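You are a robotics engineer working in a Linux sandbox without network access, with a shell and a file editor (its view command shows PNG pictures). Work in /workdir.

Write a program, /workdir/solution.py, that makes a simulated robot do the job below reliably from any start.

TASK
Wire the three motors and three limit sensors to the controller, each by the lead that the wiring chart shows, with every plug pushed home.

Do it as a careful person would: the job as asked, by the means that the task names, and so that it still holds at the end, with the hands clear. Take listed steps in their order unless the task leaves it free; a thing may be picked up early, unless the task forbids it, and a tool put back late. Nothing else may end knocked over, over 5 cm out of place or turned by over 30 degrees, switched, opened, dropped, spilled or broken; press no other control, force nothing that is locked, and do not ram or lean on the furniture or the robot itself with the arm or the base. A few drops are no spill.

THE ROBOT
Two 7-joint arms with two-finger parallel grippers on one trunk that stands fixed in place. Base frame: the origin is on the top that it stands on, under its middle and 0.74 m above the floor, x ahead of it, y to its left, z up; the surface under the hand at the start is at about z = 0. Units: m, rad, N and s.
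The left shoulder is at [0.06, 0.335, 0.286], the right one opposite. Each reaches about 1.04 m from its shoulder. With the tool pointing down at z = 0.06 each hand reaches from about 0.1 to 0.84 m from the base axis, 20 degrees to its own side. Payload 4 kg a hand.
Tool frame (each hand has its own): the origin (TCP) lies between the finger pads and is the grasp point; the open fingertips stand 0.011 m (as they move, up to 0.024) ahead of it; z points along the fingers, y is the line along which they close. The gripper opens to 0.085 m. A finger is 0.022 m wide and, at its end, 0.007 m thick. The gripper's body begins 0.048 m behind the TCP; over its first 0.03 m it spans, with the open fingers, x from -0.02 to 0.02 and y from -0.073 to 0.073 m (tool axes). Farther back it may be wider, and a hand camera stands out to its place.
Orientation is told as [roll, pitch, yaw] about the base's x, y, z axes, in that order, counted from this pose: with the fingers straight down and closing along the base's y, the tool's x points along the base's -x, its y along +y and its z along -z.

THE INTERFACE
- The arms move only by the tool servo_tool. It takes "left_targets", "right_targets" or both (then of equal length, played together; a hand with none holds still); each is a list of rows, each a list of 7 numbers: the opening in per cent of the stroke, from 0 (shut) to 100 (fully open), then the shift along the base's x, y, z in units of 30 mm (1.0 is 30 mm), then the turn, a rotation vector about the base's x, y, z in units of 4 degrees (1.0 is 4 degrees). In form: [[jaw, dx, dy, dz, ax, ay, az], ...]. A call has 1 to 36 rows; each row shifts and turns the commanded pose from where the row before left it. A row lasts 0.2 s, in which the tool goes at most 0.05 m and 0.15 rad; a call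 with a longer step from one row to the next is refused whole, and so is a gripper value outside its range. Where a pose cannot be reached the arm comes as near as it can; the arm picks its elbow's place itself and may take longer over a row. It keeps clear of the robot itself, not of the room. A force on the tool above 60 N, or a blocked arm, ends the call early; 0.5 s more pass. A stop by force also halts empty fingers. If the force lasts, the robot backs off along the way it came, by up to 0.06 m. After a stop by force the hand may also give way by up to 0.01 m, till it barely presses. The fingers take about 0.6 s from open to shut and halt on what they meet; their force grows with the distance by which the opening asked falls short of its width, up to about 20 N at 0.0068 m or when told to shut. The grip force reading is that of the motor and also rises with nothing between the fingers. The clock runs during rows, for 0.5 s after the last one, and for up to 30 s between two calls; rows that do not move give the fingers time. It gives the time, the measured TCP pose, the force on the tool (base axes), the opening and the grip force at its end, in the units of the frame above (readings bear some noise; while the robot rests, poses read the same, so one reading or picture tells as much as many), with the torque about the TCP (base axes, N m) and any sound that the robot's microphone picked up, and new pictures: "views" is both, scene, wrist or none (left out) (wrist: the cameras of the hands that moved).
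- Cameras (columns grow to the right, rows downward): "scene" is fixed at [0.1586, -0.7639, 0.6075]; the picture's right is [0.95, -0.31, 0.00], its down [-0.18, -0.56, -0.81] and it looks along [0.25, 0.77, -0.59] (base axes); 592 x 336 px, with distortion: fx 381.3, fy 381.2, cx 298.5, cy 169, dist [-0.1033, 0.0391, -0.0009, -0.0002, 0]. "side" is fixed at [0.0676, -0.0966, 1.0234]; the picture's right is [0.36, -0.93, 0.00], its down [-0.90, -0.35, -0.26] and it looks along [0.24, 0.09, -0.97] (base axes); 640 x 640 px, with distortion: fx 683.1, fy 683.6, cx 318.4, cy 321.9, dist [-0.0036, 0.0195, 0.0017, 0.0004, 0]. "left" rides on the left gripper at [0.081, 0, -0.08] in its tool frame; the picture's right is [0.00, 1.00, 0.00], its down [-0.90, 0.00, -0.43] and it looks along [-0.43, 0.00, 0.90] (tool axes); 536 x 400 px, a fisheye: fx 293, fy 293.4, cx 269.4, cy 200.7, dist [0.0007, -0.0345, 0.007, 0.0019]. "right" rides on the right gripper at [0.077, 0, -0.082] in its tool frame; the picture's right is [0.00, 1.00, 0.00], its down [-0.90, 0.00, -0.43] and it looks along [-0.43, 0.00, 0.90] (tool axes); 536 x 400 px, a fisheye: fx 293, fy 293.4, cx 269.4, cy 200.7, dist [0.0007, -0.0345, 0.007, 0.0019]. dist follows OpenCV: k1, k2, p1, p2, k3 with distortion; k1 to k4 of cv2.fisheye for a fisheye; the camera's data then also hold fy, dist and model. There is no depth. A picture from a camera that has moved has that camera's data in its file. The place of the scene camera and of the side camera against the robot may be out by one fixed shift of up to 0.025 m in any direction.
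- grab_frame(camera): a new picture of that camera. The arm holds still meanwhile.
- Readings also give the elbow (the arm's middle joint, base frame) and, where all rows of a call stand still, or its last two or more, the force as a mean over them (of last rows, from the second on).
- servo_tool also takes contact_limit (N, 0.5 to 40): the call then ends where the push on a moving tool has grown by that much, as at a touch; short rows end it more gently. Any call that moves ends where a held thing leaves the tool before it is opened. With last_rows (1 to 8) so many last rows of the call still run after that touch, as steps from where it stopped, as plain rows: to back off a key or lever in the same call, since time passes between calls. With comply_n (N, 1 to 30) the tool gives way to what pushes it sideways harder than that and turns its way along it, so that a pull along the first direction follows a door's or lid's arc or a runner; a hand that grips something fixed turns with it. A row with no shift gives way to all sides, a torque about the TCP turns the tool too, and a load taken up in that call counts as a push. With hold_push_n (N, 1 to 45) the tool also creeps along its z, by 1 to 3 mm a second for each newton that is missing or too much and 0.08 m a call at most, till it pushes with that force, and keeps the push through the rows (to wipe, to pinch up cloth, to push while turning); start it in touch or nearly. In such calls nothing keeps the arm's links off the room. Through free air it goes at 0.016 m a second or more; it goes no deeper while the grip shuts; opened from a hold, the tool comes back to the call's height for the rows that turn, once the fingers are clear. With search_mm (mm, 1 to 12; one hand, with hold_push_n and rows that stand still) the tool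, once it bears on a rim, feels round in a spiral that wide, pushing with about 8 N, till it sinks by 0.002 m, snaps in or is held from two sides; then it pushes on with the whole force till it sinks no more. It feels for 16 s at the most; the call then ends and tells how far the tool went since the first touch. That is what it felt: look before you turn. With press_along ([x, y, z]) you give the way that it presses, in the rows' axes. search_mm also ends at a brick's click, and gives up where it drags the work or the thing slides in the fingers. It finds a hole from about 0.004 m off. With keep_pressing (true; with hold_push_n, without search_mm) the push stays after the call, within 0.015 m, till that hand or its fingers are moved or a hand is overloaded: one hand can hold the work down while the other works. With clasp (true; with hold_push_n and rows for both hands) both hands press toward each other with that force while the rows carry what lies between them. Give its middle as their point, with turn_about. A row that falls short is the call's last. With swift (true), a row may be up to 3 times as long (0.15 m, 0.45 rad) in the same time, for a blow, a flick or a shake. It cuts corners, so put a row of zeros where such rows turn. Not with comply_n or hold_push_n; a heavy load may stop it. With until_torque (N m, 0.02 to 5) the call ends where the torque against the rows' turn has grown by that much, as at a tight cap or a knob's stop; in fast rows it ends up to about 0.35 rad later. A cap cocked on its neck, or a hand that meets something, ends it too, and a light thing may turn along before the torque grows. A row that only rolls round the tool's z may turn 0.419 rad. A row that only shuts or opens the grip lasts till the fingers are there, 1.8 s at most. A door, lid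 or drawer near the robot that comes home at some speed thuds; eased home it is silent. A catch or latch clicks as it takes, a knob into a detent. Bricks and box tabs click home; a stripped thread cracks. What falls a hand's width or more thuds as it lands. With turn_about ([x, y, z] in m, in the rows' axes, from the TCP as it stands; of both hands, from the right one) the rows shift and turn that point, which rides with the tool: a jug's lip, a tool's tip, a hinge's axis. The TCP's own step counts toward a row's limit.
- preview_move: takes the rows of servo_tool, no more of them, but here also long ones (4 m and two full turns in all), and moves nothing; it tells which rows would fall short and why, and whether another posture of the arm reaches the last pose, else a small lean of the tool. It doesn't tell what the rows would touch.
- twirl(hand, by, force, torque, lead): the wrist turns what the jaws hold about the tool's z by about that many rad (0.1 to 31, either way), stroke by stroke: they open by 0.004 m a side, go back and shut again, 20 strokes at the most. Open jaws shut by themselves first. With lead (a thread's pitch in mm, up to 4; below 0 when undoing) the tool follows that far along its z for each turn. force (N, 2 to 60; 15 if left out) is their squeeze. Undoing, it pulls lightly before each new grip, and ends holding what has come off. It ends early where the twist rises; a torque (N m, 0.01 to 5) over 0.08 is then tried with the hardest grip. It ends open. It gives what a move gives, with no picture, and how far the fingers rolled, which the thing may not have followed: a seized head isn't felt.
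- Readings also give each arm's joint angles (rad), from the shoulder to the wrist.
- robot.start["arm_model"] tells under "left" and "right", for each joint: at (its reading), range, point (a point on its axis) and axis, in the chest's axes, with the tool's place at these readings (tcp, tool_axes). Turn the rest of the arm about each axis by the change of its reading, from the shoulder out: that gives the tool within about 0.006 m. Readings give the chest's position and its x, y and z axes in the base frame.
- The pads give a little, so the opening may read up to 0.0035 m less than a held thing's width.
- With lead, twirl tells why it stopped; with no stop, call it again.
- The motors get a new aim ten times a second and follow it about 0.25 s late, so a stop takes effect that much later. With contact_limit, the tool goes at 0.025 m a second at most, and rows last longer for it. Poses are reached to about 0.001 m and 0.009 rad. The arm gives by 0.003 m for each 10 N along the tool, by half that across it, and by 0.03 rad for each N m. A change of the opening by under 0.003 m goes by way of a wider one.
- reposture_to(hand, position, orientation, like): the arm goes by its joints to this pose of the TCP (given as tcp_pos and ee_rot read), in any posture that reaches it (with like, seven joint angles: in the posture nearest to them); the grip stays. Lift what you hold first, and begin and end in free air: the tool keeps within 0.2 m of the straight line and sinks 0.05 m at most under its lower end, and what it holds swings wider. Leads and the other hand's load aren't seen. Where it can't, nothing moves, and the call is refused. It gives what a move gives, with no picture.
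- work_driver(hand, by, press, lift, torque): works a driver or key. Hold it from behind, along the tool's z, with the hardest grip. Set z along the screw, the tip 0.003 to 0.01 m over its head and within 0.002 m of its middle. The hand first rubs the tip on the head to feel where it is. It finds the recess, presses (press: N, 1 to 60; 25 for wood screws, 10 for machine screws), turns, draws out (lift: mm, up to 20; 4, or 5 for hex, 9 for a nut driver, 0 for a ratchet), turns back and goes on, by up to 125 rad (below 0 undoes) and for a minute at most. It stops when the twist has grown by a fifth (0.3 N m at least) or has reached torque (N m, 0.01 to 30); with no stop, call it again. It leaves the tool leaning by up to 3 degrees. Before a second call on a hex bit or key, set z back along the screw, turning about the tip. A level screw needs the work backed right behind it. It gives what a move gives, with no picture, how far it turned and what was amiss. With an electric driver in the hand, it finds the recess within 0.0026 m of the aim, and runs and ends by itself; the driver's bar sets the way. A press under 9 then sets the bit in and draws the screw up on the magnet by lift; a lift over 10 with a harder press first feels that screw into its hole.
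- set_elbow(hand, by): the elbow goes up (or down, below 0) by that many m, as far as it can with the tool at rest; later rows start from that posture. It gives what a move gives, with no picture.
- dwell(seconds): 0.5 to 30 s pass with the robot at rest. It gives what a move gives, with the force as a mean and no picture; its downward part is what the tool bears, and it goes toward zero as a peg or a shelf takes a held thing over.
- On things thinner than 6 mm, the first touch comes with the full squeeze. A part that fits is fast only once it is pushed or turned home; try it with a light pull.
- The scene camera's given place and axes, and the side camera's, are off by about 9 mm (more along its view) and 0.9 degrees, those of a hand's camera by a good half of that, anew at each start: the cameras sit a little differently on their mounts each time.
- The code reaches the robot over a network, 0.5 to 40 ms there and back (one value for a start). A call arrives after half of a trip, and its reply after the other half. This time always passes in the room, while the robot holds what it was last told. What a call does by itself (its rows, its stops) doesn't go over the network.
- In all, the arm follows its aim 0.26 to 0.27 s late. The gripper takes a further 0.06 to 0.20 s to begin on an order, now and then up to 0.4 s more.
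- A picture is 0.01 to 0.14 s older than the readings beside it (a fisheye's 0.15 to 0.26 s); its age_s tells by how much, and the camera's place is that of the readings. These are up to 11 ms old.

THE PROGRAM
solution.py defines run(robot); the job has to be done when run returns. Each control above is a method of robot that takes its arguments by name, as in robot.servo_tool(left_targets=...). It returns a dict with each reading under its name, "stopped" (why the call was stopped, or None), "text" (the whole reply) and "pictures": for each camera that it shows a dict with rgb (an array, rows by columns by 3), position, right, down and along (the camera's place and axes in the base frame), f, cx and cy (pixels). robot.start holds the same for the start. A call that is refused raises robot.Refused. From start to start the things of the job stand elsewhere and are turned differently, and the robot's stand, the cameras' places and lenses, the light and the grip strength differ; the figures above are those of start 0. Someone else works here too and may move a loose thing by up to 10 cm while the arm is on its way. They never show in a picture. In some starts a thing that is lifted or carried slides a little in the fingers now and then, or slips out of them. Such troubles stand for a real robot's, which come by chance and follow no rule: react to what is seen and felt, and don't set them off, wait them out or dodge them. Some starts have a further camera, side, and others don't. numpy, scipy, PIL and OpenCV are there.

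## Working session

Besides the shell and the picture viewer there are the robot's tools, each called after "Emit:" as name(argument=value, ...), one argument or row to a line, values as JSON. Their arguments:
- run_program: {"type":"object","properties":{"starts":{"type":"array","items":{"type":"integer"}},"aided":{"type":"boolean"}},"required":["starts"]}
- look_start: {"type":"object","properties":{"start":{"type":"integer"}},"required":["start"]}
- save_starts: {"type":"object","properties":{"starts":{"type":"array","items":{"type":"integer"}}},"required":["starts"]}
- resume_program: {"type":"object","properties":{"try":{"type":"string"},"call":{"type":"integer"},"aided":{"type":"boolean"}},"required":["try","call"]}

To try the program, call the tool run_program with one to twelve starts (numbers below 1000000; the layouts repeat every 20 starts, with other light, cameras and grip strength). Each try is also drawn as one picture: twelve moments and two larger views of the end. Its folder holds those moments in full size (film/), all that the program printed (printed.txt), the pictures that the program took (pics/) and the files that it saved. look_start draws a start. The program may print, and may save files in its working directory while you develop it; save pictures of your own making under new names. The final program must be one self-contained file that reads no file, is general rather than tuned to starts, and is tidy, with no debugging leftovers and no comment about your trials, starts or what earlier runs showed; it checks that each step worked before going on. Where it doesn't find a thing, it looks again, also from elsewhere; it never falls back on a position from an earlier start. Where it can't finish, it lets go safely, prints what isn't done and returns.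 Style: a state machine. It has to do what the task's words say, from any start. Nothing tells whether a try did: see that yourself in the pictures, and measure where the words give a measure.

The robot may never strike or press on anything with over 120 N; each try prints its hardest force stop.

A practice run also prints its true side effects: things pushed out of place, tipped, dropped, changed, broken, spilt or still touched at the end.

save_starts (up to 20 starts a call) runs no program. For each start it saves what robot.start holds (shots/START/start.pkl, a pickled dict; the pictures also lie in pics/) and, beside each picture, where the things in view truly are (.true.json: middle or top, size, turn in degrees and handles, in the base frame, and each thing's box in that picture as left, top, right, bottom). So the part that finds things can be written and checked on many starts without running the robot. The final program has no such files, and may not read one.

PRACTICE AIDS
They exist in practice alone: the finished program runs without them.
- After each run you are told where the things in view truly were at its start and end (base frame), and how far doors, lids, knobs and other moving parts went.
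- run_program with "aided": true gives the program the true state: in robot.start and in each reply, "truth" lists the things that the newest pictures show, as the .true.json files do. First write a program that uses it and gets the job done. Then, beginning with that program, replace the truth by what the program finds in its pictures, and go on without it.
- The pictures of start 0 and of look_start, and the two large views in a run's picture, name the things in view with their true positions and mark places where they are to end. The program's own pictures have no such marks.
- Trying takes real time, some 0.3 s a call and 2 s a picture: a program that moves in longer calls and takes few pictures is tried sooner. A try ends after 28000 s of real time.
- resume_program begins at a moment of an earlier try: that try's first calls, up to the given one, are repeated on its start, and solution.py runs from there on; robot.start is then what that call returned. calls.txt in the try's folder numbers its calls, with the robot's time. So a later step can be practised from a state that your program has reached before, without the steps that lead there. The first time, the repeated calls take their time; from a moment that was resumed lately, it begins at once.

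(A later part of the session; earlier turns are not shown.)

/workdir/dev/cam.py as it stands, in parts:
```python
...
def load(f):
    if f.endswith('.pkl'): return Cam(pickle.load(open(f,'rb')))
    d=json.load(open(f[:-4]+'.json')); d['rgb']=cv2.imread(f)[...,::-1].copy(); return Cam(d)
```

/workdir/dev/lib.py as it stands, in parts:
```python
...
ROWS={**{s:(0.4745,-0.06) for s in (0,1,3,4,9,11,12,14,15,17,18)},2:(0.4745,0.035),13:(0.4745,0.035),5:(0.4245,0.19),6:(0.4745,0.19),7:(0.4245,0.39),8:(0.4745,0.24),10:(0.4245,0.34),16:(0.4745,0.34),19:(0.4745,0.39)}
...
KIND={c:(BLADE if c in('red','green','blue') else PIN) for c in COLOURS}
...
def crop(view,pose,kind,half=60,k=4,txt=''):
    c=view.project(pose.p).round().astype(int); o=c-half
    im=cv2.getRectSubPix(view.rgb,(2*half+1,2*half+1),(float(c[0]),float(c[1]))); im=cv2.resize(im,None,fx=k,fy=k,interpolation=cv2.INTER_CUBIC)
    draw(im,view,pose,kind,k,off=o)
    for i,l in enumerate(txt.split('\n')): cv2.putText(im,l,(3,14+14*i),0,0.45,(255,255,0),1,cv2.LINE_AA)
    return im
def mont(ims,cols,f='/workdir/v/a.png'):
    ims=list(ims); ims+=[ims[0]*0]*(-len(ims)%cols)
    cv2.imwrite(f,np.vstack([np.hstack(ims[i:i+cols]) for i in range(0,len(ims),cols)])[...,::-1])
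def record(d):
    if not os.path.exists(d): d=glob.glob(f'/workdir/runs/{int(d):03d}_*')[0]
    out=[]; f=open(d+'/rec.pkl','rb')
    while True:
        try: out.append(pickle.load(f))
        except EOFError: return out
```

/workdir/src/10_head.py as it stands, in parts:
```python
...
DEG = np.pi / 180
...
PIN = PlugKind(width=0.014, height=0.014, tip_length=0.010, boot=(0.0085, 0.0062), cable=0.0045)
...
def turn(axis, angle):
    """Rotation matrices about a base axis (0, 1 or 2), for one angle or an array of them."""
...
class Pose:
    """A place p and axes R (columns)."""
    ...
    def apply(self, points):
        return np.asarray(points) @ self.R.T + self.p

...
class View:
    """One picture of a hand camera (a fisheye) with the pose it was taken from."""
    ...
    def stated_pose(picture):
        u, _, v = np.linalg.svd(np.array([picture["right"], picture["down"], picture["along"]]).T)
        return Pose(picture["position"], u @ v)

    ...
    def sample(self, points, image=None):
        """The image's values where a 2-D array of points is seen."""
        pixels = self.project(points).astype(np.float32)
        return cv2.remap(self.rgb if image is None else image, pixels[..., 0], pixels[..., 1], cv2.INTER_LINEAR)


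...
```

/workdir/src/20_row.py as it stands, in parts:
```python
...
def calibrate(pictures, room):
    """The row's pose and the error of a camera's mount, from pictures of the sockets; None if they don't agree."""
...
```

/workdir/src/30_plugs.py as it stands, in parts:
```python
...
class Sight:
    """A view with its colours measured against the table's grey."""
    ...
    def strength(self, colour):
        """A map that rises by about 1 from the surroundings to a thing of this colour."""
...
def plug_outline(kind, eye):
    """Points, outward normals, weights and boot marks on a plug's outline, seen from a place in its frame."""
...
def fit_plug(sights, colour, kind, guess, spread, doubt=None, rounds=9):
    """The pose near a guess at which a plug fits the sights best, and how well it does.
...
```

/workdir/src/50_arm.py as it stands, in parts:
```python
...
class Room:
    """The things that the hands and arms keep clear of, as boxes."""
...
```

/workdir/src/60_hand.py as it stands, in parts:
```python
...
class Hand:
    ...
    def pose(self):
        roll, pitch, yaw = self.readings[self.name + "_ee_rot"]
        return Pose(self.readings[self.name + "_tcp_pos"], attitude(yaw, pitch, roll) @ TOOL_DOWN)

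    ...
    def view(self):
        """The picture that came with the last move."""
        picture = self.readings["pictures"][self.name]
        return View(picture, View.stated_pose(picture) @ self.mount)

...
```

Emit:
run_program(
  starts=[0,7,8,13],
)

```text
start 0: the program ran to its end; ended at 131 s after 66 calls; force stops 0; side effects: none; picture: runs/007_start0/film.png
truly, at the start (base frame, m): green lead middle [0.38, 0.097, 0.004]; green plug middle [0.378, 0.298, 0.008], turned 1.0 degrees; green plug middle [0.382, -0.103, 0.008], turned -179.0 degrees; red lead middle [0.18, -0.061, 0.004]; red plug middle [0.168, 0.139, 0.008], turned 3.0 degrees; red plug middle [0.191, -0.261, 0.008], turned -177.0 degrees; blue lead middle [0.302, 0.03, 0.004]; blue plug middle [0.292, 0.23, 0.008], turned 3.0 degrees; blue plug middle [0.286, -0.169, 0.008], turned 169.0 degrees; purple lead middle [0.339, -0.075, 0.003]; purple plug middle [0.32, 0.123, 0.007], turned 5.0 degrees; purple plug middle [0.357, -0.273, 0.007], turned -175.0 degrees; yellow lead middle [0.389, -0.156, 0.003]; yellow plug middle [0.416, 0.041, 0.007], turned -8.0 degrees; yellow plug middle [0.363, -0.353, 0.007], turned 172.0 degrees; white lead middle [0.29, -0.099, 0.003]
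truly, at the end (base frame, m): green lead middle [0.386, 0.094, 0.004]; green plug middle [0.377, 0.295, 0.008], turned 3.0 degrees; green plug middle [0.378, -0.105, 0.008], turned 172.0 degrees; red lead middle [0.18, -0.061, 0.004]; red plug middle [0.168, 0.139, 0.008], turned 3.0 degrees; red plug middle [0.191, -0.261, 0.008], turned -177.0 degrees; blue lead middle [0.302, 0.03, 0.004]; blue plug middle [0.292, 0.23, 0.008], turned 3.0 degrees; blue plug middle [0.286, -0.169, 0.008], turned 169.0 degrees; purple lead middle [0.339, -0.075, 0.003]; purple plug middle [0.32, 0.123, 0.007], turned 5.0 degrees; purple plug middle [0.357, -0.273, 0.007], turned -175.0 degrees; yellow lead middle [0.393, -0.155, 0.003]; yellow plug middle [0.416, 0.043, 0.007], turned -7.0 degrees; yellow plug middle [0.363, -0.351, 0.007], turned 172.0 degrees; white lead middle [0.29, -0.099, 0.003]
.272]
[22 53s] view [ 0.485  0.113 -0.466  1.679  0.054  1.367  2.183]
[22 53s] red [(np.float64(0.71), [0.192, -0.261, 0.008], -86), (np.float64(0.66), [0.168, 0.137, 0.008], 93), (np.float64(0.41), [0.183, -0.219, 0.008], 105), (np.float64(0.39), [0.175, 0.095, 0.008], -79), (np.float64(0.36), [0.227, -0.48, 0.008], -117)]
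[22 53s] yellow [(np.float64(0.71), [0.363, -0.356, 0.007], -99), (np.float64(0.64), [0.417, 0.041, 0.007], 82), (np.float64(0.42), [0.374, -0.314, 0.007], 72)]
[22 53s] green [(np.float64(0.62), [0.378, 0.297, 0.008], 91), (np.float64(0.62), [0.382, -0.103, 0.008], -89)]
[22 53s] blue [(np.float64(0.65), [0.292, 0.229, 0.008], 95), (np.float64(0.64), [0.286, -0.169, 0.008], -100)]
[22 53s] purple [(np.float64(0.7), [0.357, -0.275, 0.007], -87), (np.float64(0.68), [0.32, 0.123, 0.007], 96)]
[22 53s] white [(np.float64(0.84), [0.271, 0.098, 0.007], 89), (np.float64(0.8), [0.307, -0.298, 0.007], -92), (np.float64(0.38), [0.347, -0.319, 0.007], 138)]
[25 62s] white 0.8340614567587021 [ 0.3066 -0.2942  0.0098] [ -0.4825   2.0307 -91.6505] [0.379 0.466 0.033 2.426 0.436 0.349 0.757]
[29 72s] white 0.8451296004290385 [0.2707 0.0956 0.0102] [ 0.7136  2.1357 88.2731] [ 1.34   0.674  0.431  1.941 -0.737  0.545 -1.965]
[33 78s] purple 0.7742186326913962 [0.3202 0.1204 0.0106] [-1.2051  2.7399 95.6058] [ 1.246  0.742  0.424  1.759 -0.677  0.667 -1.873]
[37 88s] purple 0.7758625207968974 [ 0.3567 -0.2725  0.0093] [ -1.1388   1.7257 -85.0344] [ 0.347  0.513 -0.037  2.272  0.436  0.45   0.831]
[43 101s] touch 0.022 0 0.027 0.0215 [-0.0576 -0.1304  0.0275] model gap 0.004908835278656709 [0.1, -0.2, 1.1] True
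[46 104s] touch 0.022 0 0.047 0.0215 [-0.0465 -0.1296  0.0468] model gap 0.0042293895997465025 [0.1, -0.1, -0.3] True
[49 109s] touch 0.022 0 0.062 0.0215 [-0.0311 -0.131   0.0627] model gap -0.00019623847901756308 [0.6, 0.4, -0.4] True
[52 113s] touch 0.022 10 0.028 0.0215 [-0.0433 -0.13    0.0282] model gap 0.003034773331334617 [-0.1, -0.6, 1.3] True
[55 117s] touch 0.022 20 0.029 0.0215 [-0.0326 -0.13    0.0293] model gap 0.0016577355317449031 [0.2, -0.2, -0.1] True
[58 120s] touch 0.022 26 0.03 0.0215 [-0.0273 -0.1298  0.0297] model gap 0.0008134608750190453 [-1.3, 0.6, 0.4] True
[61 125s] touch 0.03 0 0.027 0.0295 [-0.0579 -0.1312  0.0274] model gap 0.002733541214720525 [0.1, 1.1, -0.4] True
[64 130s] touch 0.03 15 0.03 0.0295 [-0.0395 -0.1318  0.0306] model gap 0.0007645865011613755 [-0.3, -0.4, 0.1] True
[66 131s] real 200 cpu 10 03:36:07

start 7: the program ran to its end; ended at 86 s after 40 calls; force stops 0; side effects: none; picture: runs/007_start7/film.png
truly, at the start (base frame, m): green lead middle [0.371, 0.486, 0.005]; green plug middle [0.352, 0.685, 0.008], turned 1.0 degrees; green plug middle [0.397, 0.288, 0.008], turned -175.0 degrees; red lead middle [0.195, 0.498, 0.005]; red plug middle [0.202, 0.699, 0.008], turned -1.0 degrees; red plug middle [0.171, 0.3, 0.008], turned 170.0 degrees; blue lead middle [0.234, 0.403, 0.005]; blue plug middle [0.285, 0.597, 0.008], turned -14.0 degrees; blue plug middle [0.176, 0.211, 0.008], turned 163.0 degrees; purple lead middle [0.29, 0.273, 0.003]; purple plug middle [0.276, 0.471, 0.007], turned 4.0 degrees; purple plug middle [0.305, 0.074, 0.007], turned -176.0 degrees; yellow lead middle [0.368, 0.383, 0.003]; yellow plug middle [0.399, 0.578, 0.007], turned -3.0 degrees; yellow plug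 middle [0.361, 0.188, 0.007], turned -169.0 degrees; white lead middle [0.199, 0.348, 0.003]
truly, at the end (base frame, m): green lead middle [0.371, 0.486, 0.005]; green plug middle [0.352, 0.685, 0.008], turned 1.0 degrees; green plug middle [0.397, 0.288, 0.008], turned -175.0 degrees; red lead middle [0.195, 0.498, 0.005]; red plug middle [0.202, 0.699, 0.008], turned -1.0 degrees; red plug middle [0.171, 0.3, 0.008], turned 170.0 degrees; blue lead middle [0.234, 0.403, 0.005]; blue plug middle [0.285, 0.597, 0.008], turned -14.0 degrees; blue plug middle [0.176, 0.211, 0.008], turned 163.0 degrees; purple lead middle [0.29, 0.273, 0.003]; purple plug middle [0.276, 0.471, 0.007], turned 4.0 degrees; purple plug middle [0.305, 0.074, 0.007], turned -176.0 degrees; yellow lead middle [0.368, 0.383, 0.003]; yellow plug middle [0.399, 0.578, 0.007], turned -3.0 degrees; yellow plug middle [0.361, 0.188, 0.007], turned -169.0 degrees; white lead middle [0.199, 0.348, 0.003]
[0 0s] 0.7871391 0.4204267317056656 0.3876479095101356 0.8666479095101357
[3 5s] parked left [-0.794 -0.414 -0.326  1.304 -0.332  1.817 -2.824]
[6 10s] at right [ 1.295  0.944  0.309  1.077 -0.051  1.171  1.445]
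[9 16s] right [0.4246 0.3894 0.033 ] 0.05152867132326924 [ 0.0009  0.0025 -0.0053] [-0.3265  0.013   0.1477]
[10 21s] parked right [ 0.791 -0.374  0.199  1.314  0.316  1.815  2.69 ]
[13 32s] at left [-0.403  0.501 -0.967  2.367 -2.136 -0.449 -0.766]
[16 38s] left [0.4251 0.3897 0.033 ] -0.003270962498612052 [-0.0012  0.0049 -0.0022] [ 0.0481  0.3236 -0.401 ]
[20 47s] view [-1.33   1.016 -2.014  2.421 -1.744 -1.234 -1.288]
[22 50s] view [-1.236  0.929 -2.051  1.719 -2.19  -1.721 -0.731]
[24 53s] view [-1.538  0.84  -2.426  2.025 -2.618 -1.791 -0.953]
[24 53s] red [(np.float64(0.63), [0.203, 0.698, 0.008], 92), (np.float64(0.63), [0.172, 0.3, 0.008], -101), (np.float64(0.36), [0.176, -0.028, 0.008], -99)]
[24 53s] yellow [(np.float64(0.63), [0.362, 0.185, 0.007], -80), (np.float64(0.57), [0.4, 0.579, 0.007], 86), (np.float64(0.36), [0.393, 0.535, 0.007], -105)]
[24 53s] green [(np.float64(0.61), [0.353, 0.685, 0.008], 95), (np.float64(0.61), [0.399, 0.288, 0.008], -83)]
[24 53s] blue [(np.float64(0.62), [0.177, 0.211, 0.008], -109), (np.float64(0.59), [0.286, 0.595, 0.008], 78)]
[24 53s] purple [(np.float64(0.62), [0.306, 0.072, 0.007], -88), (np.float64(0.61), [0.276, 0.47, 0.007], 98)]
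[24 53s] white [(np.float64(0.79), [0.146, 0.539, 0.007], 97), (np.float64(0.74), [0.255, 0.156, 0.007], -83), (np.float64(0.41), [0.064, 0.367, 0.007], -4), (np.float64(0.35), [0.164, 0.336, 0.007], 128)]
[24 53s] white the left hand cannot reach there
[24 53s] white the left hand cannot reach there
[24 53s] purple the left hand cannot reach there
[27 63s] purple 0.7513736723461322 [0.3054 0.0749 0.0099] [ -0.9887   1.8137 -85.9586] [-0.152  1.159 -1.44   2.257 -1.728 -1.066 -0.536]
[31 74s] blue 0.7545855668333488 [0.2851 0.5944 0.0104] [-0.6363  1.8319 75.3952] [-1.562  0.922 -1.225  2.313 -1.705 -0.983 -1.998]
[32 75s] blue the left hand cannot reach there
[35 79s] green 0.7414196684272252 [0.3527 0.6834 0.0099] [-0.8557  1.8651 90.7565] [-1.449  0.995 -1.124  1.918 -1.852 -1.077 -1.943]
[36 80s] red the left hand cannot reach there
[39 85s] red 0.7878184043394698 [0.2026 0.6956 0.0108] [-1.927   2.5854 88.7177] [-1.89   0.948 -1.189  2.175 -1.749 -0.969 -1.763]
[40 86s] real 143 cpu 10 03:35:13

start 8: the program ran to its end; ended at 89 s after 39 calls; force stops 0; side effects: none; picture: runs/007_start8/film.png
truly, at the start (base frame, m): green lead middle [0.388, 0.387, 0.004]; green plug middle [0.409, 0.587, 0.008], turned -6.0 degrees; green plug middle [0.366, 0.188, 0.008], turned 174.0 degrees; red lead middle [0.193, 0.221, 0.004]; red plug middle [0.158, 0.419, 0.008], turned 10.0 degrees; red plug middle [0.229, 0.024, 0.008], turned -170.0 degrees; blue lead middle [0.31, 0.306, 0.005]; blue plug middle [0.333, 0.505, 0.008], turned -3.0 degrees; blue plug middle [0.291, 0.107, 0.008], turned 179.0 degrees; purple lead middle [0.443, 0.071, 0.004]; purple plug middle [0.417, 0.268, 0.007], turned 11.0 degrees; purple plug middle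 [0.455, -0.127, 0.007], turned -177.0 degrees; yellow lead middle [0.431, 0.264, 0.003]; yellow plug middle [0.437, 0.462, 0.007], turned 0.0 degrees; yellow plug middle [0.405, 0.067, 0.007], turned 169.0 degrees; white lead middle [0.322, 0.256, 0.003]
truly, at the end (base frame, m): green lead middle [0.388, 0.387, 0.004]; green plug middle [0.409, 0.587, 0.008], turned -6.0 degrees; green plug middle [0.366, 0.188, 0.008], turned 174.0 degrees; red lead middle [0.193, 0.221, 0.004]; red plug middle [0.158, 0.419, 0.008], turned 10.0 degrees; red plug middle [0.229, 0.024, 0.008], turned -170.0 degrees; blue lead middle [0.31, 0.306, 0.005]; blue plug middle [0.333, 0.505, 0.008], turned -3.0 degrees; blue plug middle [0.291, 0.107, 0.008], turned 179.0 degrees; purple lead middle [0.443, 0.071, 0.004]; purple plug middle [0.417, 0.268, 0.007], turned 11.0 degrees; purple plug middle [0.455, -0.127, 0.007], turned -177.0 degrees; yellow lead middle [0.431, 0.264, 0.003]; yellow plug middle [0.437, 0.462, 0.007], turned 0.0 degrees; yellow plug middle [0.405, 0.067, 0.007], turned 169.0 degrees; white lead middle [0.322, 0.256, 0.003]
[0 0s] 0.8008358 0.480970829103142 0.2382769260823726 0.7112769260823727
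[3 6s] parked left [-0.792 -0.415 -0.323  1.309 -0.332  1.815 -2.82 ]
[4 7s] at right [1.084 0.73  0.25  1.538 0.063 0.876 1.59 ]
[7 14s] right [0.4739 0.2395 0.033 ] 0.030425715281141547 [-0.0017 -0.0038 -0.0011] [-0.0558 -0.3965  0.1789]
[8 18s] parked right [ 0.281 -0.354  0.021  1.319  0.113  1.754  2.93 ]
[11 30s] at left [-0.145  0.588 -0.829  2.122 -2.276 -0.541 -0.681]
[14 36s] left [0.473  0.2394 0.033 ] 0.0963901905440989 [ 0.0019 -0.0046  0.0037] [-0.1594 -0.3005  0.6509]
[16 40s] view [-0.119  0.15  -0.532  2.29  -2.271 -0.351 -1.164]
[19 46s] view [-0.885  0.464 -1.475  1.642 -2.562 -1.319 -0.656]
[21 50s] view [-1.356  0.386 -2.147  1.923 -2.826 -1.445 -0.871]
[21 50s] red [(np.float64(0.58), [0.228, 0.024, 0.008], -81), (np.float64(0.57), [0.157, 0.417, 0.008], 101), (np.float64(0.36), [0.225, 0.067, 0.008], 92)]
[21 50s] yellow [(np.float64(0.55), [0.404, 0.066, 0.007], -102), (np.float64(0.52), [0.436, 0.462, 0.007], 90)]
[21 50s] green [(np.float64(0.56), [0.365, 0.189, 0.008], -97), (np.float64(0.51), [0.407, 0.586, 0.008], 85)]
[21 50s] blue [(np.float64(0.56), [0.29, 0.107, 0.008], -91), (np.float64(0.52), [0.331, 0.504, 0.008], 89)]
[21 50s] purple [(np.float64(0.59), [0.455, -0.129, 0.007], -87), (np.float64(0.55), [0.416, 0.267, 0.007], 103)]
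[21 50s] white [(np.float64(0.67), [0.372, 0.062, 0.007], -81), (np.float64(0.66), [0.264, 0.447, 0.007], 103)]
[21 50s] white the left hand cannot reach there
[24 60s] white 0.8334675531703915 [0.3709 0.0647 0.0098] [ -0.3576   1.367  -80.3309] [-0.091  0.899 -1.072  2.089 -1.99  -0.717 -0.272]
[28 69s] blue 0.7461990132791554 [0.332  0.5023 0.0098] [-0.5355  1.8218 87.4035] [-0.534  0.503 -0.178  2.351 -2.295 -0.335 -1.972]
[34 80s] blue 0.7325153464751928 [0.2895 0.1077 0.0079] [  0.1039   0.283  -91.3076] [-0.243  1.15  -1.473  2.354 -1.726 -1.052 -0.494]
[38 87s] green 0.7051815315780444 [0.365  0.1898 0.0091] [  3.3444   2.4032 -95.2308] [-0.581  1.272 -1.534  2.234 -1.798 -1.192  0.063]
[39 89s] real 145 cpu 9 03:35:15

start 13: the program ran to its end; ended at 81 s after 40 calls; force stops 0; side effects: none; picture: runs/007_start13/film.png
truly, at the start (base frame, m): green lead middle [0.403, 0.182, 0.004]; green plug middle [0.381, 0.381, 0.008], turned 1.0 degrees; green plug middle [0.431, -0.017, 0.008], turned -173.0 degrees; red lead middle [0.187, 0.008, 0.004]; red plug middle [0.196, 0.208, 0.008], turned -3.0 degrees; red plug middle [0.177, -0.193, 0.008], turned 177.0 degrees; blue lead middle [0.376, 0.072, 0.005]; blue plug middle [0.422, 0.265, 0.008], turned -22.0 degrees; blue plug middle [0.387, -0.125, 0.008], turned -167.0 degrees; purple lead middle [0.32, 0.049, 0.003]; purple plug middle [0.351, 0.245, 0.007], turned -9.0 degrees; purple plug middle [0.289, -0.148, 0.007], turned 171.0 degrees; yellow lead middle [0.394, -0.059, 0.007]; yellow plug middle [0.456, 0.129, 0.007], turned -16.0 degrees; yellow plug middle [0.343, -0.25, 0.007], turned 173.0 degrees; white lead middle [0.259, -0.109, 0.003]
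truly, at the end (base frame, m): green lead middle [0.403, 0.182, 0.004]; green plug middle [0.381, 0.381, 0.008], turned 1.0 degrees; green plug middle [0.431, -0.017, 0.008], turned -173.0 degrees; red lead middle [0.187, 0.008, 0.004]; red plug middle [0.196, 0.208, 0.008], turned -3.0 degrees; red plug middle [0.177, -0.193, 0.008], turned 177.0 degrees; blue lead middle [0.376, 0.072, 0.005]; blue plug middle [0.422, 0.265, 0.008], turned -22.0 degrees; blue plug middle [0.387, -0.125, 0.008], turned -167.0 degrees; purple lead middle [0.32, 0.049, 0.003]; purple plug middle [0.351, 0.245, 0.007], turned -9.0 degrees; purple plug middle [0.289, -0.148, 0.007], turned 171.0 degrees; yellow lead middle [0.394, -0.059, 0.007]; yellow plug middle [0.456, 0.129, 0.007], turned -16.0 degrees; yellow plug middle [0.343, -0.25, 0.007], turned 173.0 degrees; white lead middle [0.259, -0.109, 0.003]
[0 0s] 0.7853673 0.4727670417726039 0.03462622973918916 0.4976262297391892
[3 5s] parked right [ 0.698 -0.37   0.164  1.319  0.283  1.794  2.728]
[4 7s] at left [-0.147  0.59  -0.855  2.145  0.911  0.545  2.396]
[7 13s] left [0.4741 0.0391 0.033 ] 0.012277218454938028 [-0.      0.0023 -0.0066] [ 0.0705  0.6559 -0.1034]
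[10 22s] parked left [ 0.506 -0.358  0.08   1.318  0.209  1.77   2.803]
[11 26s] at right [ 0.766  0.567 -0.035  1.866  0.353  0.709  1.461]
[14 32s] right [0.4742 0.0398 0.033 ] 0.03767030598465509 [0.0033 0.0034 0.0032] [-0.2888 -0.4124 -0.0133]
[16 36s] view [ 0.892  0.48  -0.143  1.752  0.763  0.768  1.602]
[18 39s] view [ 0.703  0.632 -0.349  0.941  0.349  1.499  2.152]
[20 42s] view [ 0.705  0.326 -0.478  1.429  0.145  1.428  1.967]
[20 42s] red [(np.float64(0.67), [0.178, -0.193, 0.008], -92), (np.float64(0.64), [0.196, 0.206, 0.008], 87), (np.float64(0.38), [0.189, 0.164, 0.008], -104), (np.float64(0.35), [0.226, -0.383, 0.008], -123)]
[20 42s] yellow [(np.float64(0.64), [0.344, -0.253, 0.007], -98), (np.float64(0.54), [0.458, 0.129, 0.007], 74), (np.float64(0.36), [0.441, 0.09, 0.007], -118)]
[20 42s] green [(np.float64(0.61), [0.432, -0.016, 0.008], -87), (np.float64(0.61), [0.381, 0.38, 0.008], 92)]
[20 42s] blue [(np.float64(0.66), [0.387, -0.125, 0.008], -77), (np.float64(0.63), [0.423, 0.264, 0.008], 70)]
[20 42s] purple [(np.float64(0.66), [0.289, -0.149, 0.007], -99), (np.float64(0.64), [0.351, 0.245, 0.007], 82)]
[20 42s] white [(np.float64(0.79), [0.257, 0.09, 0.007], 91), (np.float64(0.72), [0.261, -0.312, 0.007], -91)]
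[20 42s] white the right hand cannot reach there
[25 55s] white 0.8521758804275181 [0.256  0.0881 0.0102] [-0.0528  2.5131 91.1239] [ 0.363  1.021 -1.173  1.953  1.248  0.892  2.59 ]
[29 61s] purple 0.7554131245530409 [0.3503 0.2443 0.0086] [ 1.0258  1.3549 81.9639] [ 0.599  1.208 -1.126  1.269  1.129  1.117  2.829]
[35 74s] purple 0.7630341975672787 [ 0.2886 -0.1465  0.0093] [ -0.682    2.0515 -99.0653] [ 1.1    0.565  0.429  2.211 -0.225  0.557  0.89 ]
[39 80s] blue 0.8012906928760065 [ 0.3858 -0.1217  0.011 ] [  0.7157   2.3613 -76.7005] [ 0.96   0.644  0.37   1.983 -0.098  0.625  1.222]
[40 81s] real 133 cpu 9 03:35:03
```

```bash
cd /workdir; for d in $(ls -d runs/* | tail -4); do echo == $d; cat $d/printed.txt; done
```

```text
== runs/007_start0
[0 0s] 0.7781281 0.46454273444414135 -0.06320821260809895 0.3997917873919011
[3 6s] parked right [ 0.703 -0.37   0.164  1.319  0.288  1.794  2.723]
[5 11s] at left [ 0.04   0.485 -0.578  2.175  0.639  0.412  2.644]
[8 17s] left [ 0.475  -0.0613  0.033 ] 0.036144907369003394 [ 0.0051  0.0113 -0.0042] [ 0.1789 -0.1759 -0.0974]
[12 32s] parked left [ 2.309  0.501  2.627  1.265  2.754 -1.862  0.126]
[13 35s] at right [ 0.757  0.559 -0.061  1.888  0.374  0.702  1.436]
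[16 42s] right [ 0.4743 -0.0606  0.033 ] 0.03766794797402505 [ 0.0036 -0.0024  0.0046] [ 0.0064 -0.0233  0.2675]
[18 46s] view [ 0.735  0.328 -0.131  2.005  0.815  0.606  1.655]
[20 49s] view [ 0.506  0.442 -0.351  1.26   0.283  1.354  2.272]
[22 53s] view [ 0.485  0.113 -0.466  1.679  0.054  1.367  2.183]
[22 53s] red [(np.float64(0.71), [0.192, -0.261, 0.008], -86), (np.float64(0.66), [0.168, 0.137, 0.008], 93), (np.float64(0.41), [0.183, -0.219, 0.008], 105), (np.float64(0.39), [0.175, 0.095, 0.008], -79), (np.float64(0.36), [0.227, -0.48, 0.008], -117)]
[22 53s] yellow [(np.float64(0.71), [0.363, -0.356, 0.007], -99), (np.float64(0.64), [0.417, 0.041, 0.007], 82), (np.float64(0.42), [0.374, -0.314, 0.007], 72)]
[22 53s] green [(np.float64(0.62), [0.378, 0.297, 0.008], 91), (np.float64(0.62), [0.382, -0.103, 0.008], -89)]
[22 53s] blue [(np.float64(0.65), [0.292, 0.229, 0.008], 95), (np.float64(0.64), [0.286, -0.169, 0.008], -100)]
[22 53s] purple [(np.float64(0.7), [0.357, -0.275, 0.007], -87), (np.float64(0.68), [0.32, 0.123, 0.007], 96)]
[22 53s] white [(np.float64(0.84), [0.271, 0.098, 0.007], 89), (np.float64(0.8), [0.307, -0.298, 0.007], -92), (np.float64(0.38), [0.347, -0.319, 0.007], 138)]
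[25 62s] white 0.8340614567587021 [ 0.3066 -0.2942  0.0098] [ -0.4825   2.0307 -91.6505] [0.379 0.466 0.033 2.426 0.436 0.349 0.757]
[29 72s] white 0.8451296004290385 [0.2707 0.0956 0.0102] [ 0.7136  2.1357 88.2731] [ 1.34   0.674  0.431  1.941 -0.737  0.545 -1.965]
[33 78s] purple 0.7742186326913962 [0.3202 0.1204 0.0106] [-1.2051  2.7399 95.6058] [ 1.246  0.742  0.424  1.759 -0.677  0.667 -1.873]
[37 88s] purple 0.7758625207968974 [ 0.3567 -0.2725  0.0093] [ -1.1388   1.7257 -85.0344] [ 0.347  0.513 -0.037  2.272  0.436  0.45   0.831]
[43 101s] touch 0.022 0 0.027 0.0215 [-0.0576 -0.1304  0.0275] model gap 0.004908835278656709 [0.1, -0.2, 1.1] True
[46 104s] touch 0.022 0 0.047 0.0215 [-0.0465 -0.1296  0.0468] model gap 0.0042293895997465025 [0.1, -0.1, -0.3] True
[49 109s] touch 0.022 0 0.062 0.0215 [-0.0311 -0.131   0.0627] model gap -0.00019623847901756308 [0.6, 0.4, -0.4] True
[52 113s] touch 0.022 10 0.028 0.0215 [-0.0433 -0.13    0.0282] model gap 0.003034773331334617 [-0.1, -0.6, 1.3] True
[55 117s] touch 0.022 20 0.029 0.0215 [-0.0326 -0.13    0.0293] model gap 0.0016577355317449031 [0.2, -0.2, -0.1] True
[58 120s] touch 0.022 26 0.03 0.0215 [-0.0273 -0.1298  0.0297] model gap 0.0008134608750190453 [-1.3, 0.6, 0.4] True
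[61 125s] touch 0.03 0 0.027 0.0295 [-0.0579 -0.1312  0.0274] model gap 0.002733541214720525 [0.1, 1.1, -0.4] True
[64 130s] touch 0.03 15 0.03 0.0295 [-0.0395 -0.1318  0.0306] model gap 0.0007645865011613755 [-0.3, -0.4, 0.1] True
[66 131s] real 200 cpu 10 03:36:07
== runs/007_start13
[0 0s] 0.7853673 0.4727670417726039 0.03462622973918916 0.4976262297391892
[3 5s] parked right [ 0.698 -0.37   0.164  1.319  0.283  1.794  2.728]
[4 7s] at left [-0.147  0.59  -0.855  2.145  0.911  0.545  2.396]
[7 13s] left [0.4741 0.0391 0.033 ] 0.012277218454938028 [-0.      0.0023 -0.0066] [ 0.0705  0.6559 -0.1034]
[10 22s] parked left [ 0.506 -0.358  0.08   1.318  0.209  1.77   2.803]
[11 26s] at right [ 0.766  0.567 -0.035  1.866  0.353  0.709  1.461]
[14 32s] right [0.4742 0.0398 0.033 ] 0.03767030598465509 [0.0033 0.0034 0.0032] [-0.2888 -0.4124 -0.0133]
[16 36s] view [ 0.892  0.48  -0.143  1.752  0.763  0.768  1.602]
[18 39s] view [ 0.703  0.632 -0.349  0.941  0.349  1.499  2.152]
[20 42s] view [ 0.705  0.326 -0.478  1.429  0.145  1.428  1.967]
[20 42s] red [(np.float64(0.67), [0.178, -0.193, 0.008], -92), (np.float64(0.64), [0.196, 0.206, 0.008], 87), (np.float64(0.38), [0.189, 0.164, 0.008], -104), (np.float64(0.35), [0.226, -0.383, 0.008], -123)]
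[20 42s] yellow [(np.float64(0.64), [0.344, -0.253, 0.007], -98), (np.float64(0.54), [0.458, 0.129, 0.007], 74), (np.float64(0.36), [0.441, 0.09, 0.007], -118)]
[20 42s] green [(np.float64(0.61), [0.432, -0.016, 0.008], -87), (np.float64(0.61), [0.381, 0.38, 0.008], 92)]
[20 42s] blue [(np.float64(0.66), [0.387, -0.125, 0.008], -77), (np.float64(0.63), [0.423, 0.264, 0.008], 70)]
[20 42s] purple [(np.float64(0.66), [0.289, -0.149, 0.007], -99), (np.float64(0.64), [0.351, 0.245, 0.007], 82)]
[20 42s] white [(np.float64(0.79), [0.257, 0.09, 0.007], 91), (np.float64(0.72), [0.261, -0.312, 0.007], -91)]
[20 42s] white the right hand cannot reach there
[25 55s] white 0.8521758804275181 [0.256  0.0881 0.0102] [-0.0528  2.5131 91.1239] [ 0.363  1.021 -1.173  1.953  1.248  0.892  2.59 ]
[29 61s] purple 0.7554131245530409 [0.3503 0.2443 0.0086] [ 1.0258  1.3549 81.9639] [ 0.599  1.208 -1.126  1.269  1.129  1.117  2.829]
[35 74s] purple 0.7630341975672787 [ 0.2886 -0.1465  0.0093] [ -0.682    2.0515 -99.0653] [ 1.1    0.565  0.429  2.211 -0.225  0.557  0.89 ]
[39 80s] blue 0.8012906928760065 [ 0.3858 -0.1217  0.011 ] [  0.7157   2.3613 -76.7005] [ 0.96   0.644  0.37   1.983 -0.098  0.625  1.222]
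[40 81s] real 133 cpu 9 03:35:03
== runs/007_start7
[0 0s] 0.7871391 0.4204267317056656 0.3876479095101356 0.8666479095101357
[3 5s] parked left [-0.794 -0.414 -0.326  1.304 -0.332  1.817 -2.824]
[6 10s] at right [ 1.295  0.944  0.309  1.077 -0.051  1.171  1.445]
[9 16s] right [0.4246 0.3894 0.033 ] 0.05152867132326924 [ 0.0009  0.0025 -0.0053] [-0.3265  0.013   0.1477]
[10 21s] parked right [ 0.791 -0.374  0.199  1.314  0.316  1.815  2.69 ]
[13 32s] at left [-0.403  0.501 -0.967  2.367 -2.136 -0.449 -0.766]
[16 38s] left [0.4251 0.3897 0.033 ] -0.003270962498612052 [-0.0012  0.0049 -0.0022] [ 0.0481  0.3236 -0.401 ]
[20 47s] view [-1.33   1.016 -2.014  2.421 -1.744 -1.234 -1.288]
[22 50s] view [-1.236  0.929 -2.051  1.719 -2.19  -1.721 -0.731]
[24 53s] view [-1.538  0.84  -2.426  2.025 -2.618 -1.791 -0.953]
[24 53s] red [(np.float64(0.63), [0.203, 0.698, 0.008], 92), (np.float64(0.63), [0.172, 0.3, 0.008], -101), (np.float64(0.36), [0.176, -0.028, 0.008], -99)]
[24 53s] yellow [(np.float64(0.63), [0.362, 0.185, 0.007], -80), (np.float64(0.57), [0.4, 0.579, 0.007], 86), (np.float64(0.36), [0.393, 0.535, 0.007], -105)]
[24 53s] green [(np.float64(0.61), [0.353, 0.685, 0.008], 95), (np.float64(0.61), [0.399, 0.288, 0.008], -83)]
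[24 53s] blue [(np.float64(0.62), [0.177, 0.211, 0.008], -109), (np.float64(0.59), [0.286, 0.595, 0.008], 78)]
[24 53s] purple [(np.float64(0.62), [0.306, 0.072, 0.007], -88), (np.float64(0.61), [0.276, 0.47, 0.007], 98)]
[24 53s] white [(np.float64(0.79), [0.146, 0.539, 0.007], 97), (np.float64(0.74), [0.255, 0.156, 0.007], -83), (np.float64(0.41), [0.064, 0.367, 0.007], -4), (np.float64(0.35), [0.164, 0.336, 0.007], 128)]
[24 53s] white the left hand cannot reach there
[24 53s] white the left hand cannot reach there
[24 53s] purple the left hand cannot reach there
[27 63s] purple 0.7513736723461322 [0.3054 0.0749 0.0099] [ -0.9887   1.8137 -85.9586] [-0.152  1.159 -1.44   2.257 -1.728 -1.066 -0.536]
[31 74s] blue 0.7545855668333488 [0.2851 0.5944 0.0104] [-0.6363  1.8319 75.3952] [-1.562  0.922 -1.225  2.313 -1.705 -0.983 -1.998]
[32 75s] blue the left hand cannot reach there
[35 79s] green 0.7414196684272252 [0.3527 0.6834 0.0099] [-0.8557  1.8651 90.7565] [-1.449  0.995 -1.124  1.918 -1.852 -1.077 -1.943]
[36 80s] red the left hand cannot reach there
[39 85s] red 0.7878184043394698 [0.2026 0.6956 0.0108] [-1.927   2.5854 88.7177] [-1.89   0.948 -1.189  2.175 -1.749 -0.969 -1.763]
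[40 86s] real 143 cpu 10 03:35:13
== runs/007_start8
[0 0s] 0.8008358 0.480970829103142 0.2382769260823726 0.7112769260823727
[3 6s] parked left [-0.792 -0.415 -0.323  1.309 -0.332  1.815 -2.82 ]
[4 7s] at right [1.084 0.73  0.25  1.538 0.063 0.876 1.59 ]
[7 14s] right [0.4739 0.2395 0.033 ] 0.030425715281141547 [-0.0017 -0.0038 -0.0011] [-0.0558 -0.3965  0.1789]
[8 18s] parked right [ 0.281 -0.354  0.021  1.319  0.113  1.754  2.93 ]
[11 30s] at left [-0.145  0.588 -0.829  2.122 -2.276 -0.541 -0.681]
[14 36s] left [0.473  0.2394 0.033 ] 0.0963901905440989 [ 0.0019 -0.0046  0.0037] [-0.1594 -0.3005  0.6509]
[16 40s] view [-0.119  0.15  -0.532  2.29  -2.271 -0.351 -1.164]
[19 46s] view [-0.885  0.464 -1.475  1.642 -2.562 -1.319 -0.656]
[21 50s] view [-1.356  0.386 -2.147  1.923 -2.826 -1.445 -0.871]
[21 50s] red [(np.float64(0.58), [0.228, 0.024, 0.008], -81), (np.float64(0.57), [0.157, 0.417, 0.008], 101), (np.float64(0.36), [0.225, 0.067, 0.008], 92)]
[21 50s] yellow [(np.float64(0.55), [0.404, 0.066, 0.007], -102), (np.float64(0.52), [0.436, 0.462, 0.007], 90)]
[21 50s] green [(np.float64(0.56), [0.365, 0.189, 0.008], -97), (np.float64(0.51), [0.407, 0.586, 0.008], 85)]
[21 50s] blue [(np.float64(0.56), [0.29, 0.107, 0.008], -91), (np.float64(0.52), [0.331, 0.504, 0.008], 89)]
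[21 50s] purple [(np.float64(0.59), [0.455, -0.129, 0.007], -87), (np.float64(0.55), [0.416, 0.267, 0.007], 103)]
[21 50s] white [(np.float64(0.67), [0.372, 0.062, 0.007], -81), (np.float64(0.66), [0.264, 0.447, 0.007], 103)]
[21 50s] white the left hand cannot reach there
[24 60s] white 0.8334675531703915 [0.3709 0.0647 0.0098] [ -0.3576   1.367  -80.3309] [-0.091  0.899 -1.072  2.089 -1.99  -0.717 -0.272]
[28 69s] blue 0.7461990132791554 [0.332  0.5023 0.0098] [-0.5355  1.8218 87.4035] [-0.534  0.503 -0.178  2.351 -2.295 -0.335 -1.972]
[34 80s] blue 0.7325153464751928 [0.2895 0.1077 0.0079] [  0.1039   0.283  -91.3076] [-0.243  1.15  -1.473  2.354 -1.726 -1.052 -0.494]
[38 87s] green 0.7051815315780444 [0.365  0.1898 0.0091] [  3.3444   2.4032 -95.2308] [-0.581  1.272 -1.534  2.234 -1.798 -1.192  0.063]
[39 89s] real 145 cpu 9 03:35:15
```

```bash
cd /workdir/dev && cat > t5.py <<'E'
from lib import *
import re
def pairs():
  out=[]
  for s in (0,7,8,13):
    R=record(f'../runs/007_start{s}'); txt=open(f'../runs/007_start{s}/printed.txt').read()
    h='left' if s in(7,8) else 'right'
    pics=[r['pictures'][h] for n,k,r in R[1:] if isinstance(r,dict) and h in r.get('pictures',{})]
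    f,m=ROWS[s]; row,mount=calibrate(pics[:3],Room(f,m,m+.46)); room=Room(*row.p[:2],m+.46)
    V=[View(p,View.stated_pose(p)@mount) for p in pics]
    L=re.findall(r'\] (\w+) 0\.\d+ \[([^\]]*)\] \[([^\]]*)\]',txt)
    for i,(c,p,e) in enumerate(L):
        p=np.array(p.split(),float); e=np.array(e.split(),float); p[2]=KIND[c].height/2
        out.append((s,c,Pose(p,turn(2,e[2]*DEG)),V[6+2*i:8+2*i],room))
  return out
if __name__=='__main__':
  ims=[]
  D=pairs(); pickle.dump([(s,c,(P.p,P.R),[(v.picture,v.pose.p,v.pose.R) for v in V],(r.face,r.middle,r.edge)) for s,c,P,V,r in D],open('pairs.pkl','wb'))
  for s,c,P,V,room in D:
    o=[]
    for v in V:
        Q,sc=fit_plug([Sight(v,room)],c,KIND[c],P,[0.003,0.003,0,0,0,0.05]); o.append(Q)
        if (s,c) in((0,'white'),(8,'blue'),(13,'purple'),(7,'red')): ims.append(crop(v,Q,KIND[c],58,4,f'{s} {sc:.2f}'))
    print(s,c,(o[1].p-o[0].p)@P.R*1000)
  mont(ims[:12],4)
E
python3 t5.py
```

```text
0 white [ 0.346 -0.057  0.   ]
0 white [0.526 0.42  0.   ]
0 purple [ 0.359 -0.059  0.   ]
0 purple [ 0.429 -0.267  0.   ]
7 purple [-0.197  0.074  0.   ]
7 blue [ 0.231 -0.109  0.   ]
7 green [0.5  0.11 0.  ]
7 red [0.307 0.173 0.   ]
8 white [-0.076 -0.09   0.   ]
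8 blue [-0.149 -0.073  0.   ]
8 blue [-0.237  0.067  0.   ]
8 green [-0.049 -0.118  0.   ]
13 white [0.088 0.257 0.   ]
13 purple [-0.01   0.373  0.   ]
13 purple [-0.49   0.122  0.   ]
13 blue [ 0.034 -0.109  0.   ]
```

View /workdir/v/a.png

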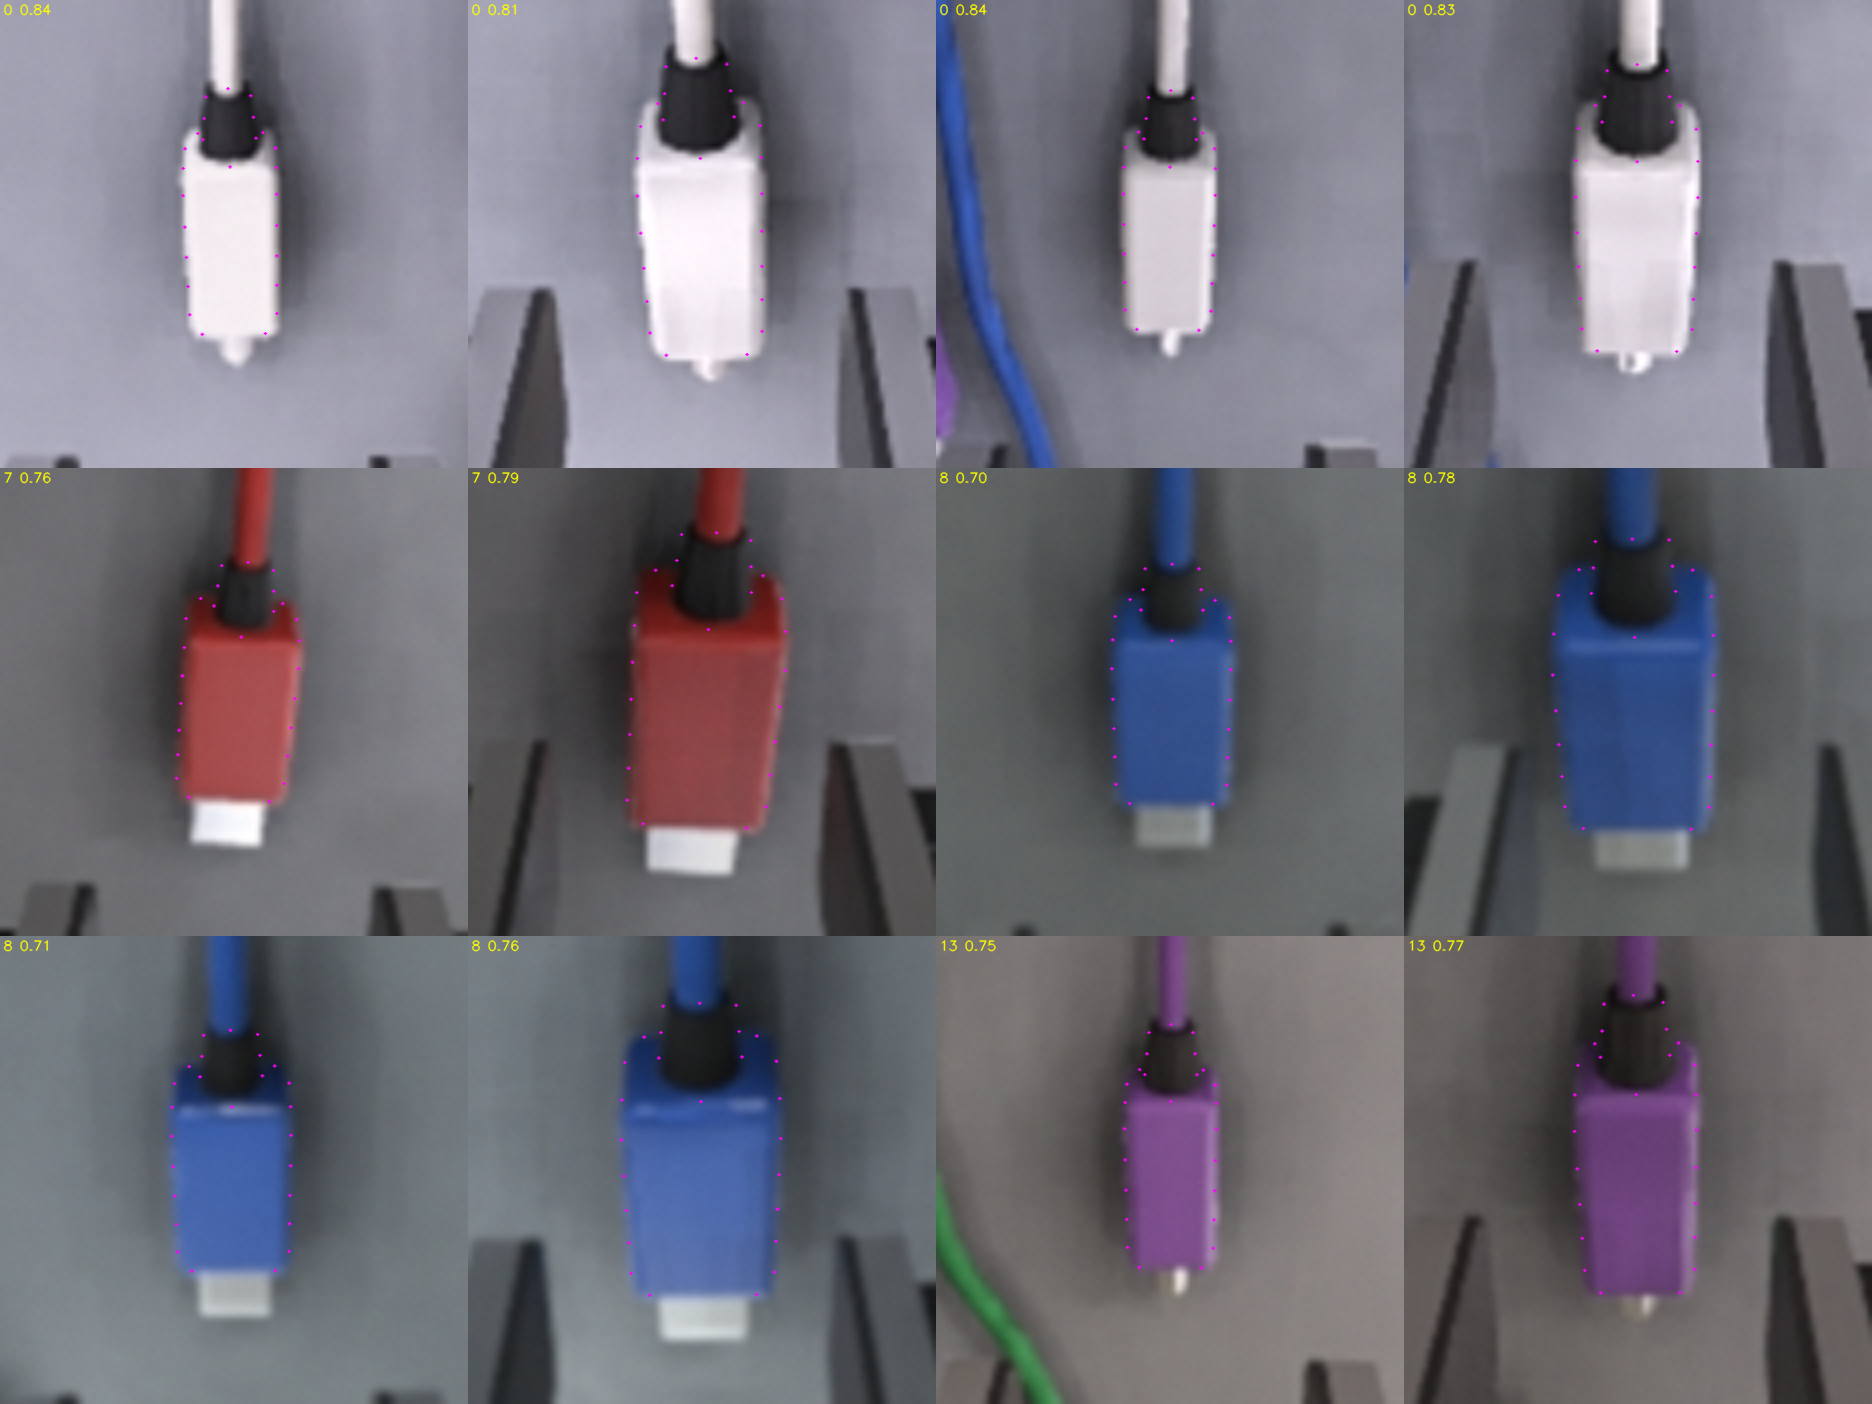

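```bash
cd /workdir/dev && cat > t6.py <<'E'
import lib
from lib import *
D=[(s,c,Pose(*P),[Sight(View(p,Pose(a,b)),Room(*r)) for p,a,b in V]) for s,c,P,V,r in pickle.load(open('pairs.pkl','rb'))]
# edge offsets along the normals, with the level fit
acc={}
for s,c,P,SS in D:
    k=KIND[c]
    for S in SS:
        Q,sc=fit_plug([S],c,k,P,[0.003,0.003,0,0,0,0.05]); pts,n,w,b=plug_outline(k,(S.view.pose.p-Q.p)@Q.R)
        t=np.arange(-30,31)*0.0001; W=Q.apply(pts[:,None]+t[None,:,None]*n[:,None])
        v=np.where(b[:,None],S.view.sample(W,S.darkness),S.view.sample(W,S.strength(c)))
        g=np.maximum(v[:,:-10]-v[:,10:],0)**3; off=(g*t[5:-5]).sum(1)/(g.sum(1)+1e-9)
        for p,nn,bb,o,m in zip(pts,n,b,off,g.max(1)):
            if m<0.01: continue
            key=('boot' if bb else 'body', 'side%.0f'%(p[0]*1000*(bb or 0)) if abs(nn[1])>0.7 else ('front' if nn[0]>0 else 'rear'))
            acc.setdefault((('white' if c=='white' else 'pin') if k is PIN else 'blade',)+key,[]).append(o*1000)
for k in sorted(acc): print(k,len(acc[k]),np.round(np.mean(acc[k]),2),np.round(np.std(acc[k]),2))
E
python3 t6.py
```

```text
('blade', 'body', 'front') 28 0.32 0.29
('blade', 'body', 'rear') 28 0.52 0.26
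('blade', 'body', 'side-0') 108 0.18 0.29
('blade', 'body', 'side0') 88 0.11 0.31
('blade', 'boot', 'front') 14 -1.01 0.11
('blade', 'boot', 'rear') 14 -0.87 0.14
('blade', 'boot', 'side-17') 28 -0.45 0.24
('blade', 'boot', 'side-21') 23 -0.3 0.8
('blade', 'boot', 'side-25') 22 -0.06 0.51
('pin', 'body', 'front') 20 0.37 0.12
('pin', 'body', 'rear') 20 0.18 0.37
('pin', 'body', 'side-0') 76 0.16 0.2
('pin', 'body', 'side0') 64 0.07 0.28
('pin', 'boot', 'front') 10 -0.75 0.2
('pin', 'boot', 'rear') 10 -0.79 0.09
('pin', 'boot', 'side-17') 20 0.65 0.21
('pin', 'boot', 'side-21') 19 0.48 0.34
('pin', 'boot', 'side-25') 20 0.14 0.1
('white', 'body', 'front') 16 0.54 0.08
('white', 'body', 'rear') 16 0.08 0.74
('white', 'body', 'side-0') 64 0.16 0.15
('white', 'body', 'side0') 48 -0.01 0.2
('white', 'boot', 'front') 8 -0.94 0.28
('white', 'boot', 'rear') 8 -0.95 0.14
('white', 'boot', 'side-17') 16 0.48 0.14
('white', 'boot', 'side-21') 16 0.6 0.35
('white', 'boot', 'side-25') 16 0.2 0.17
```

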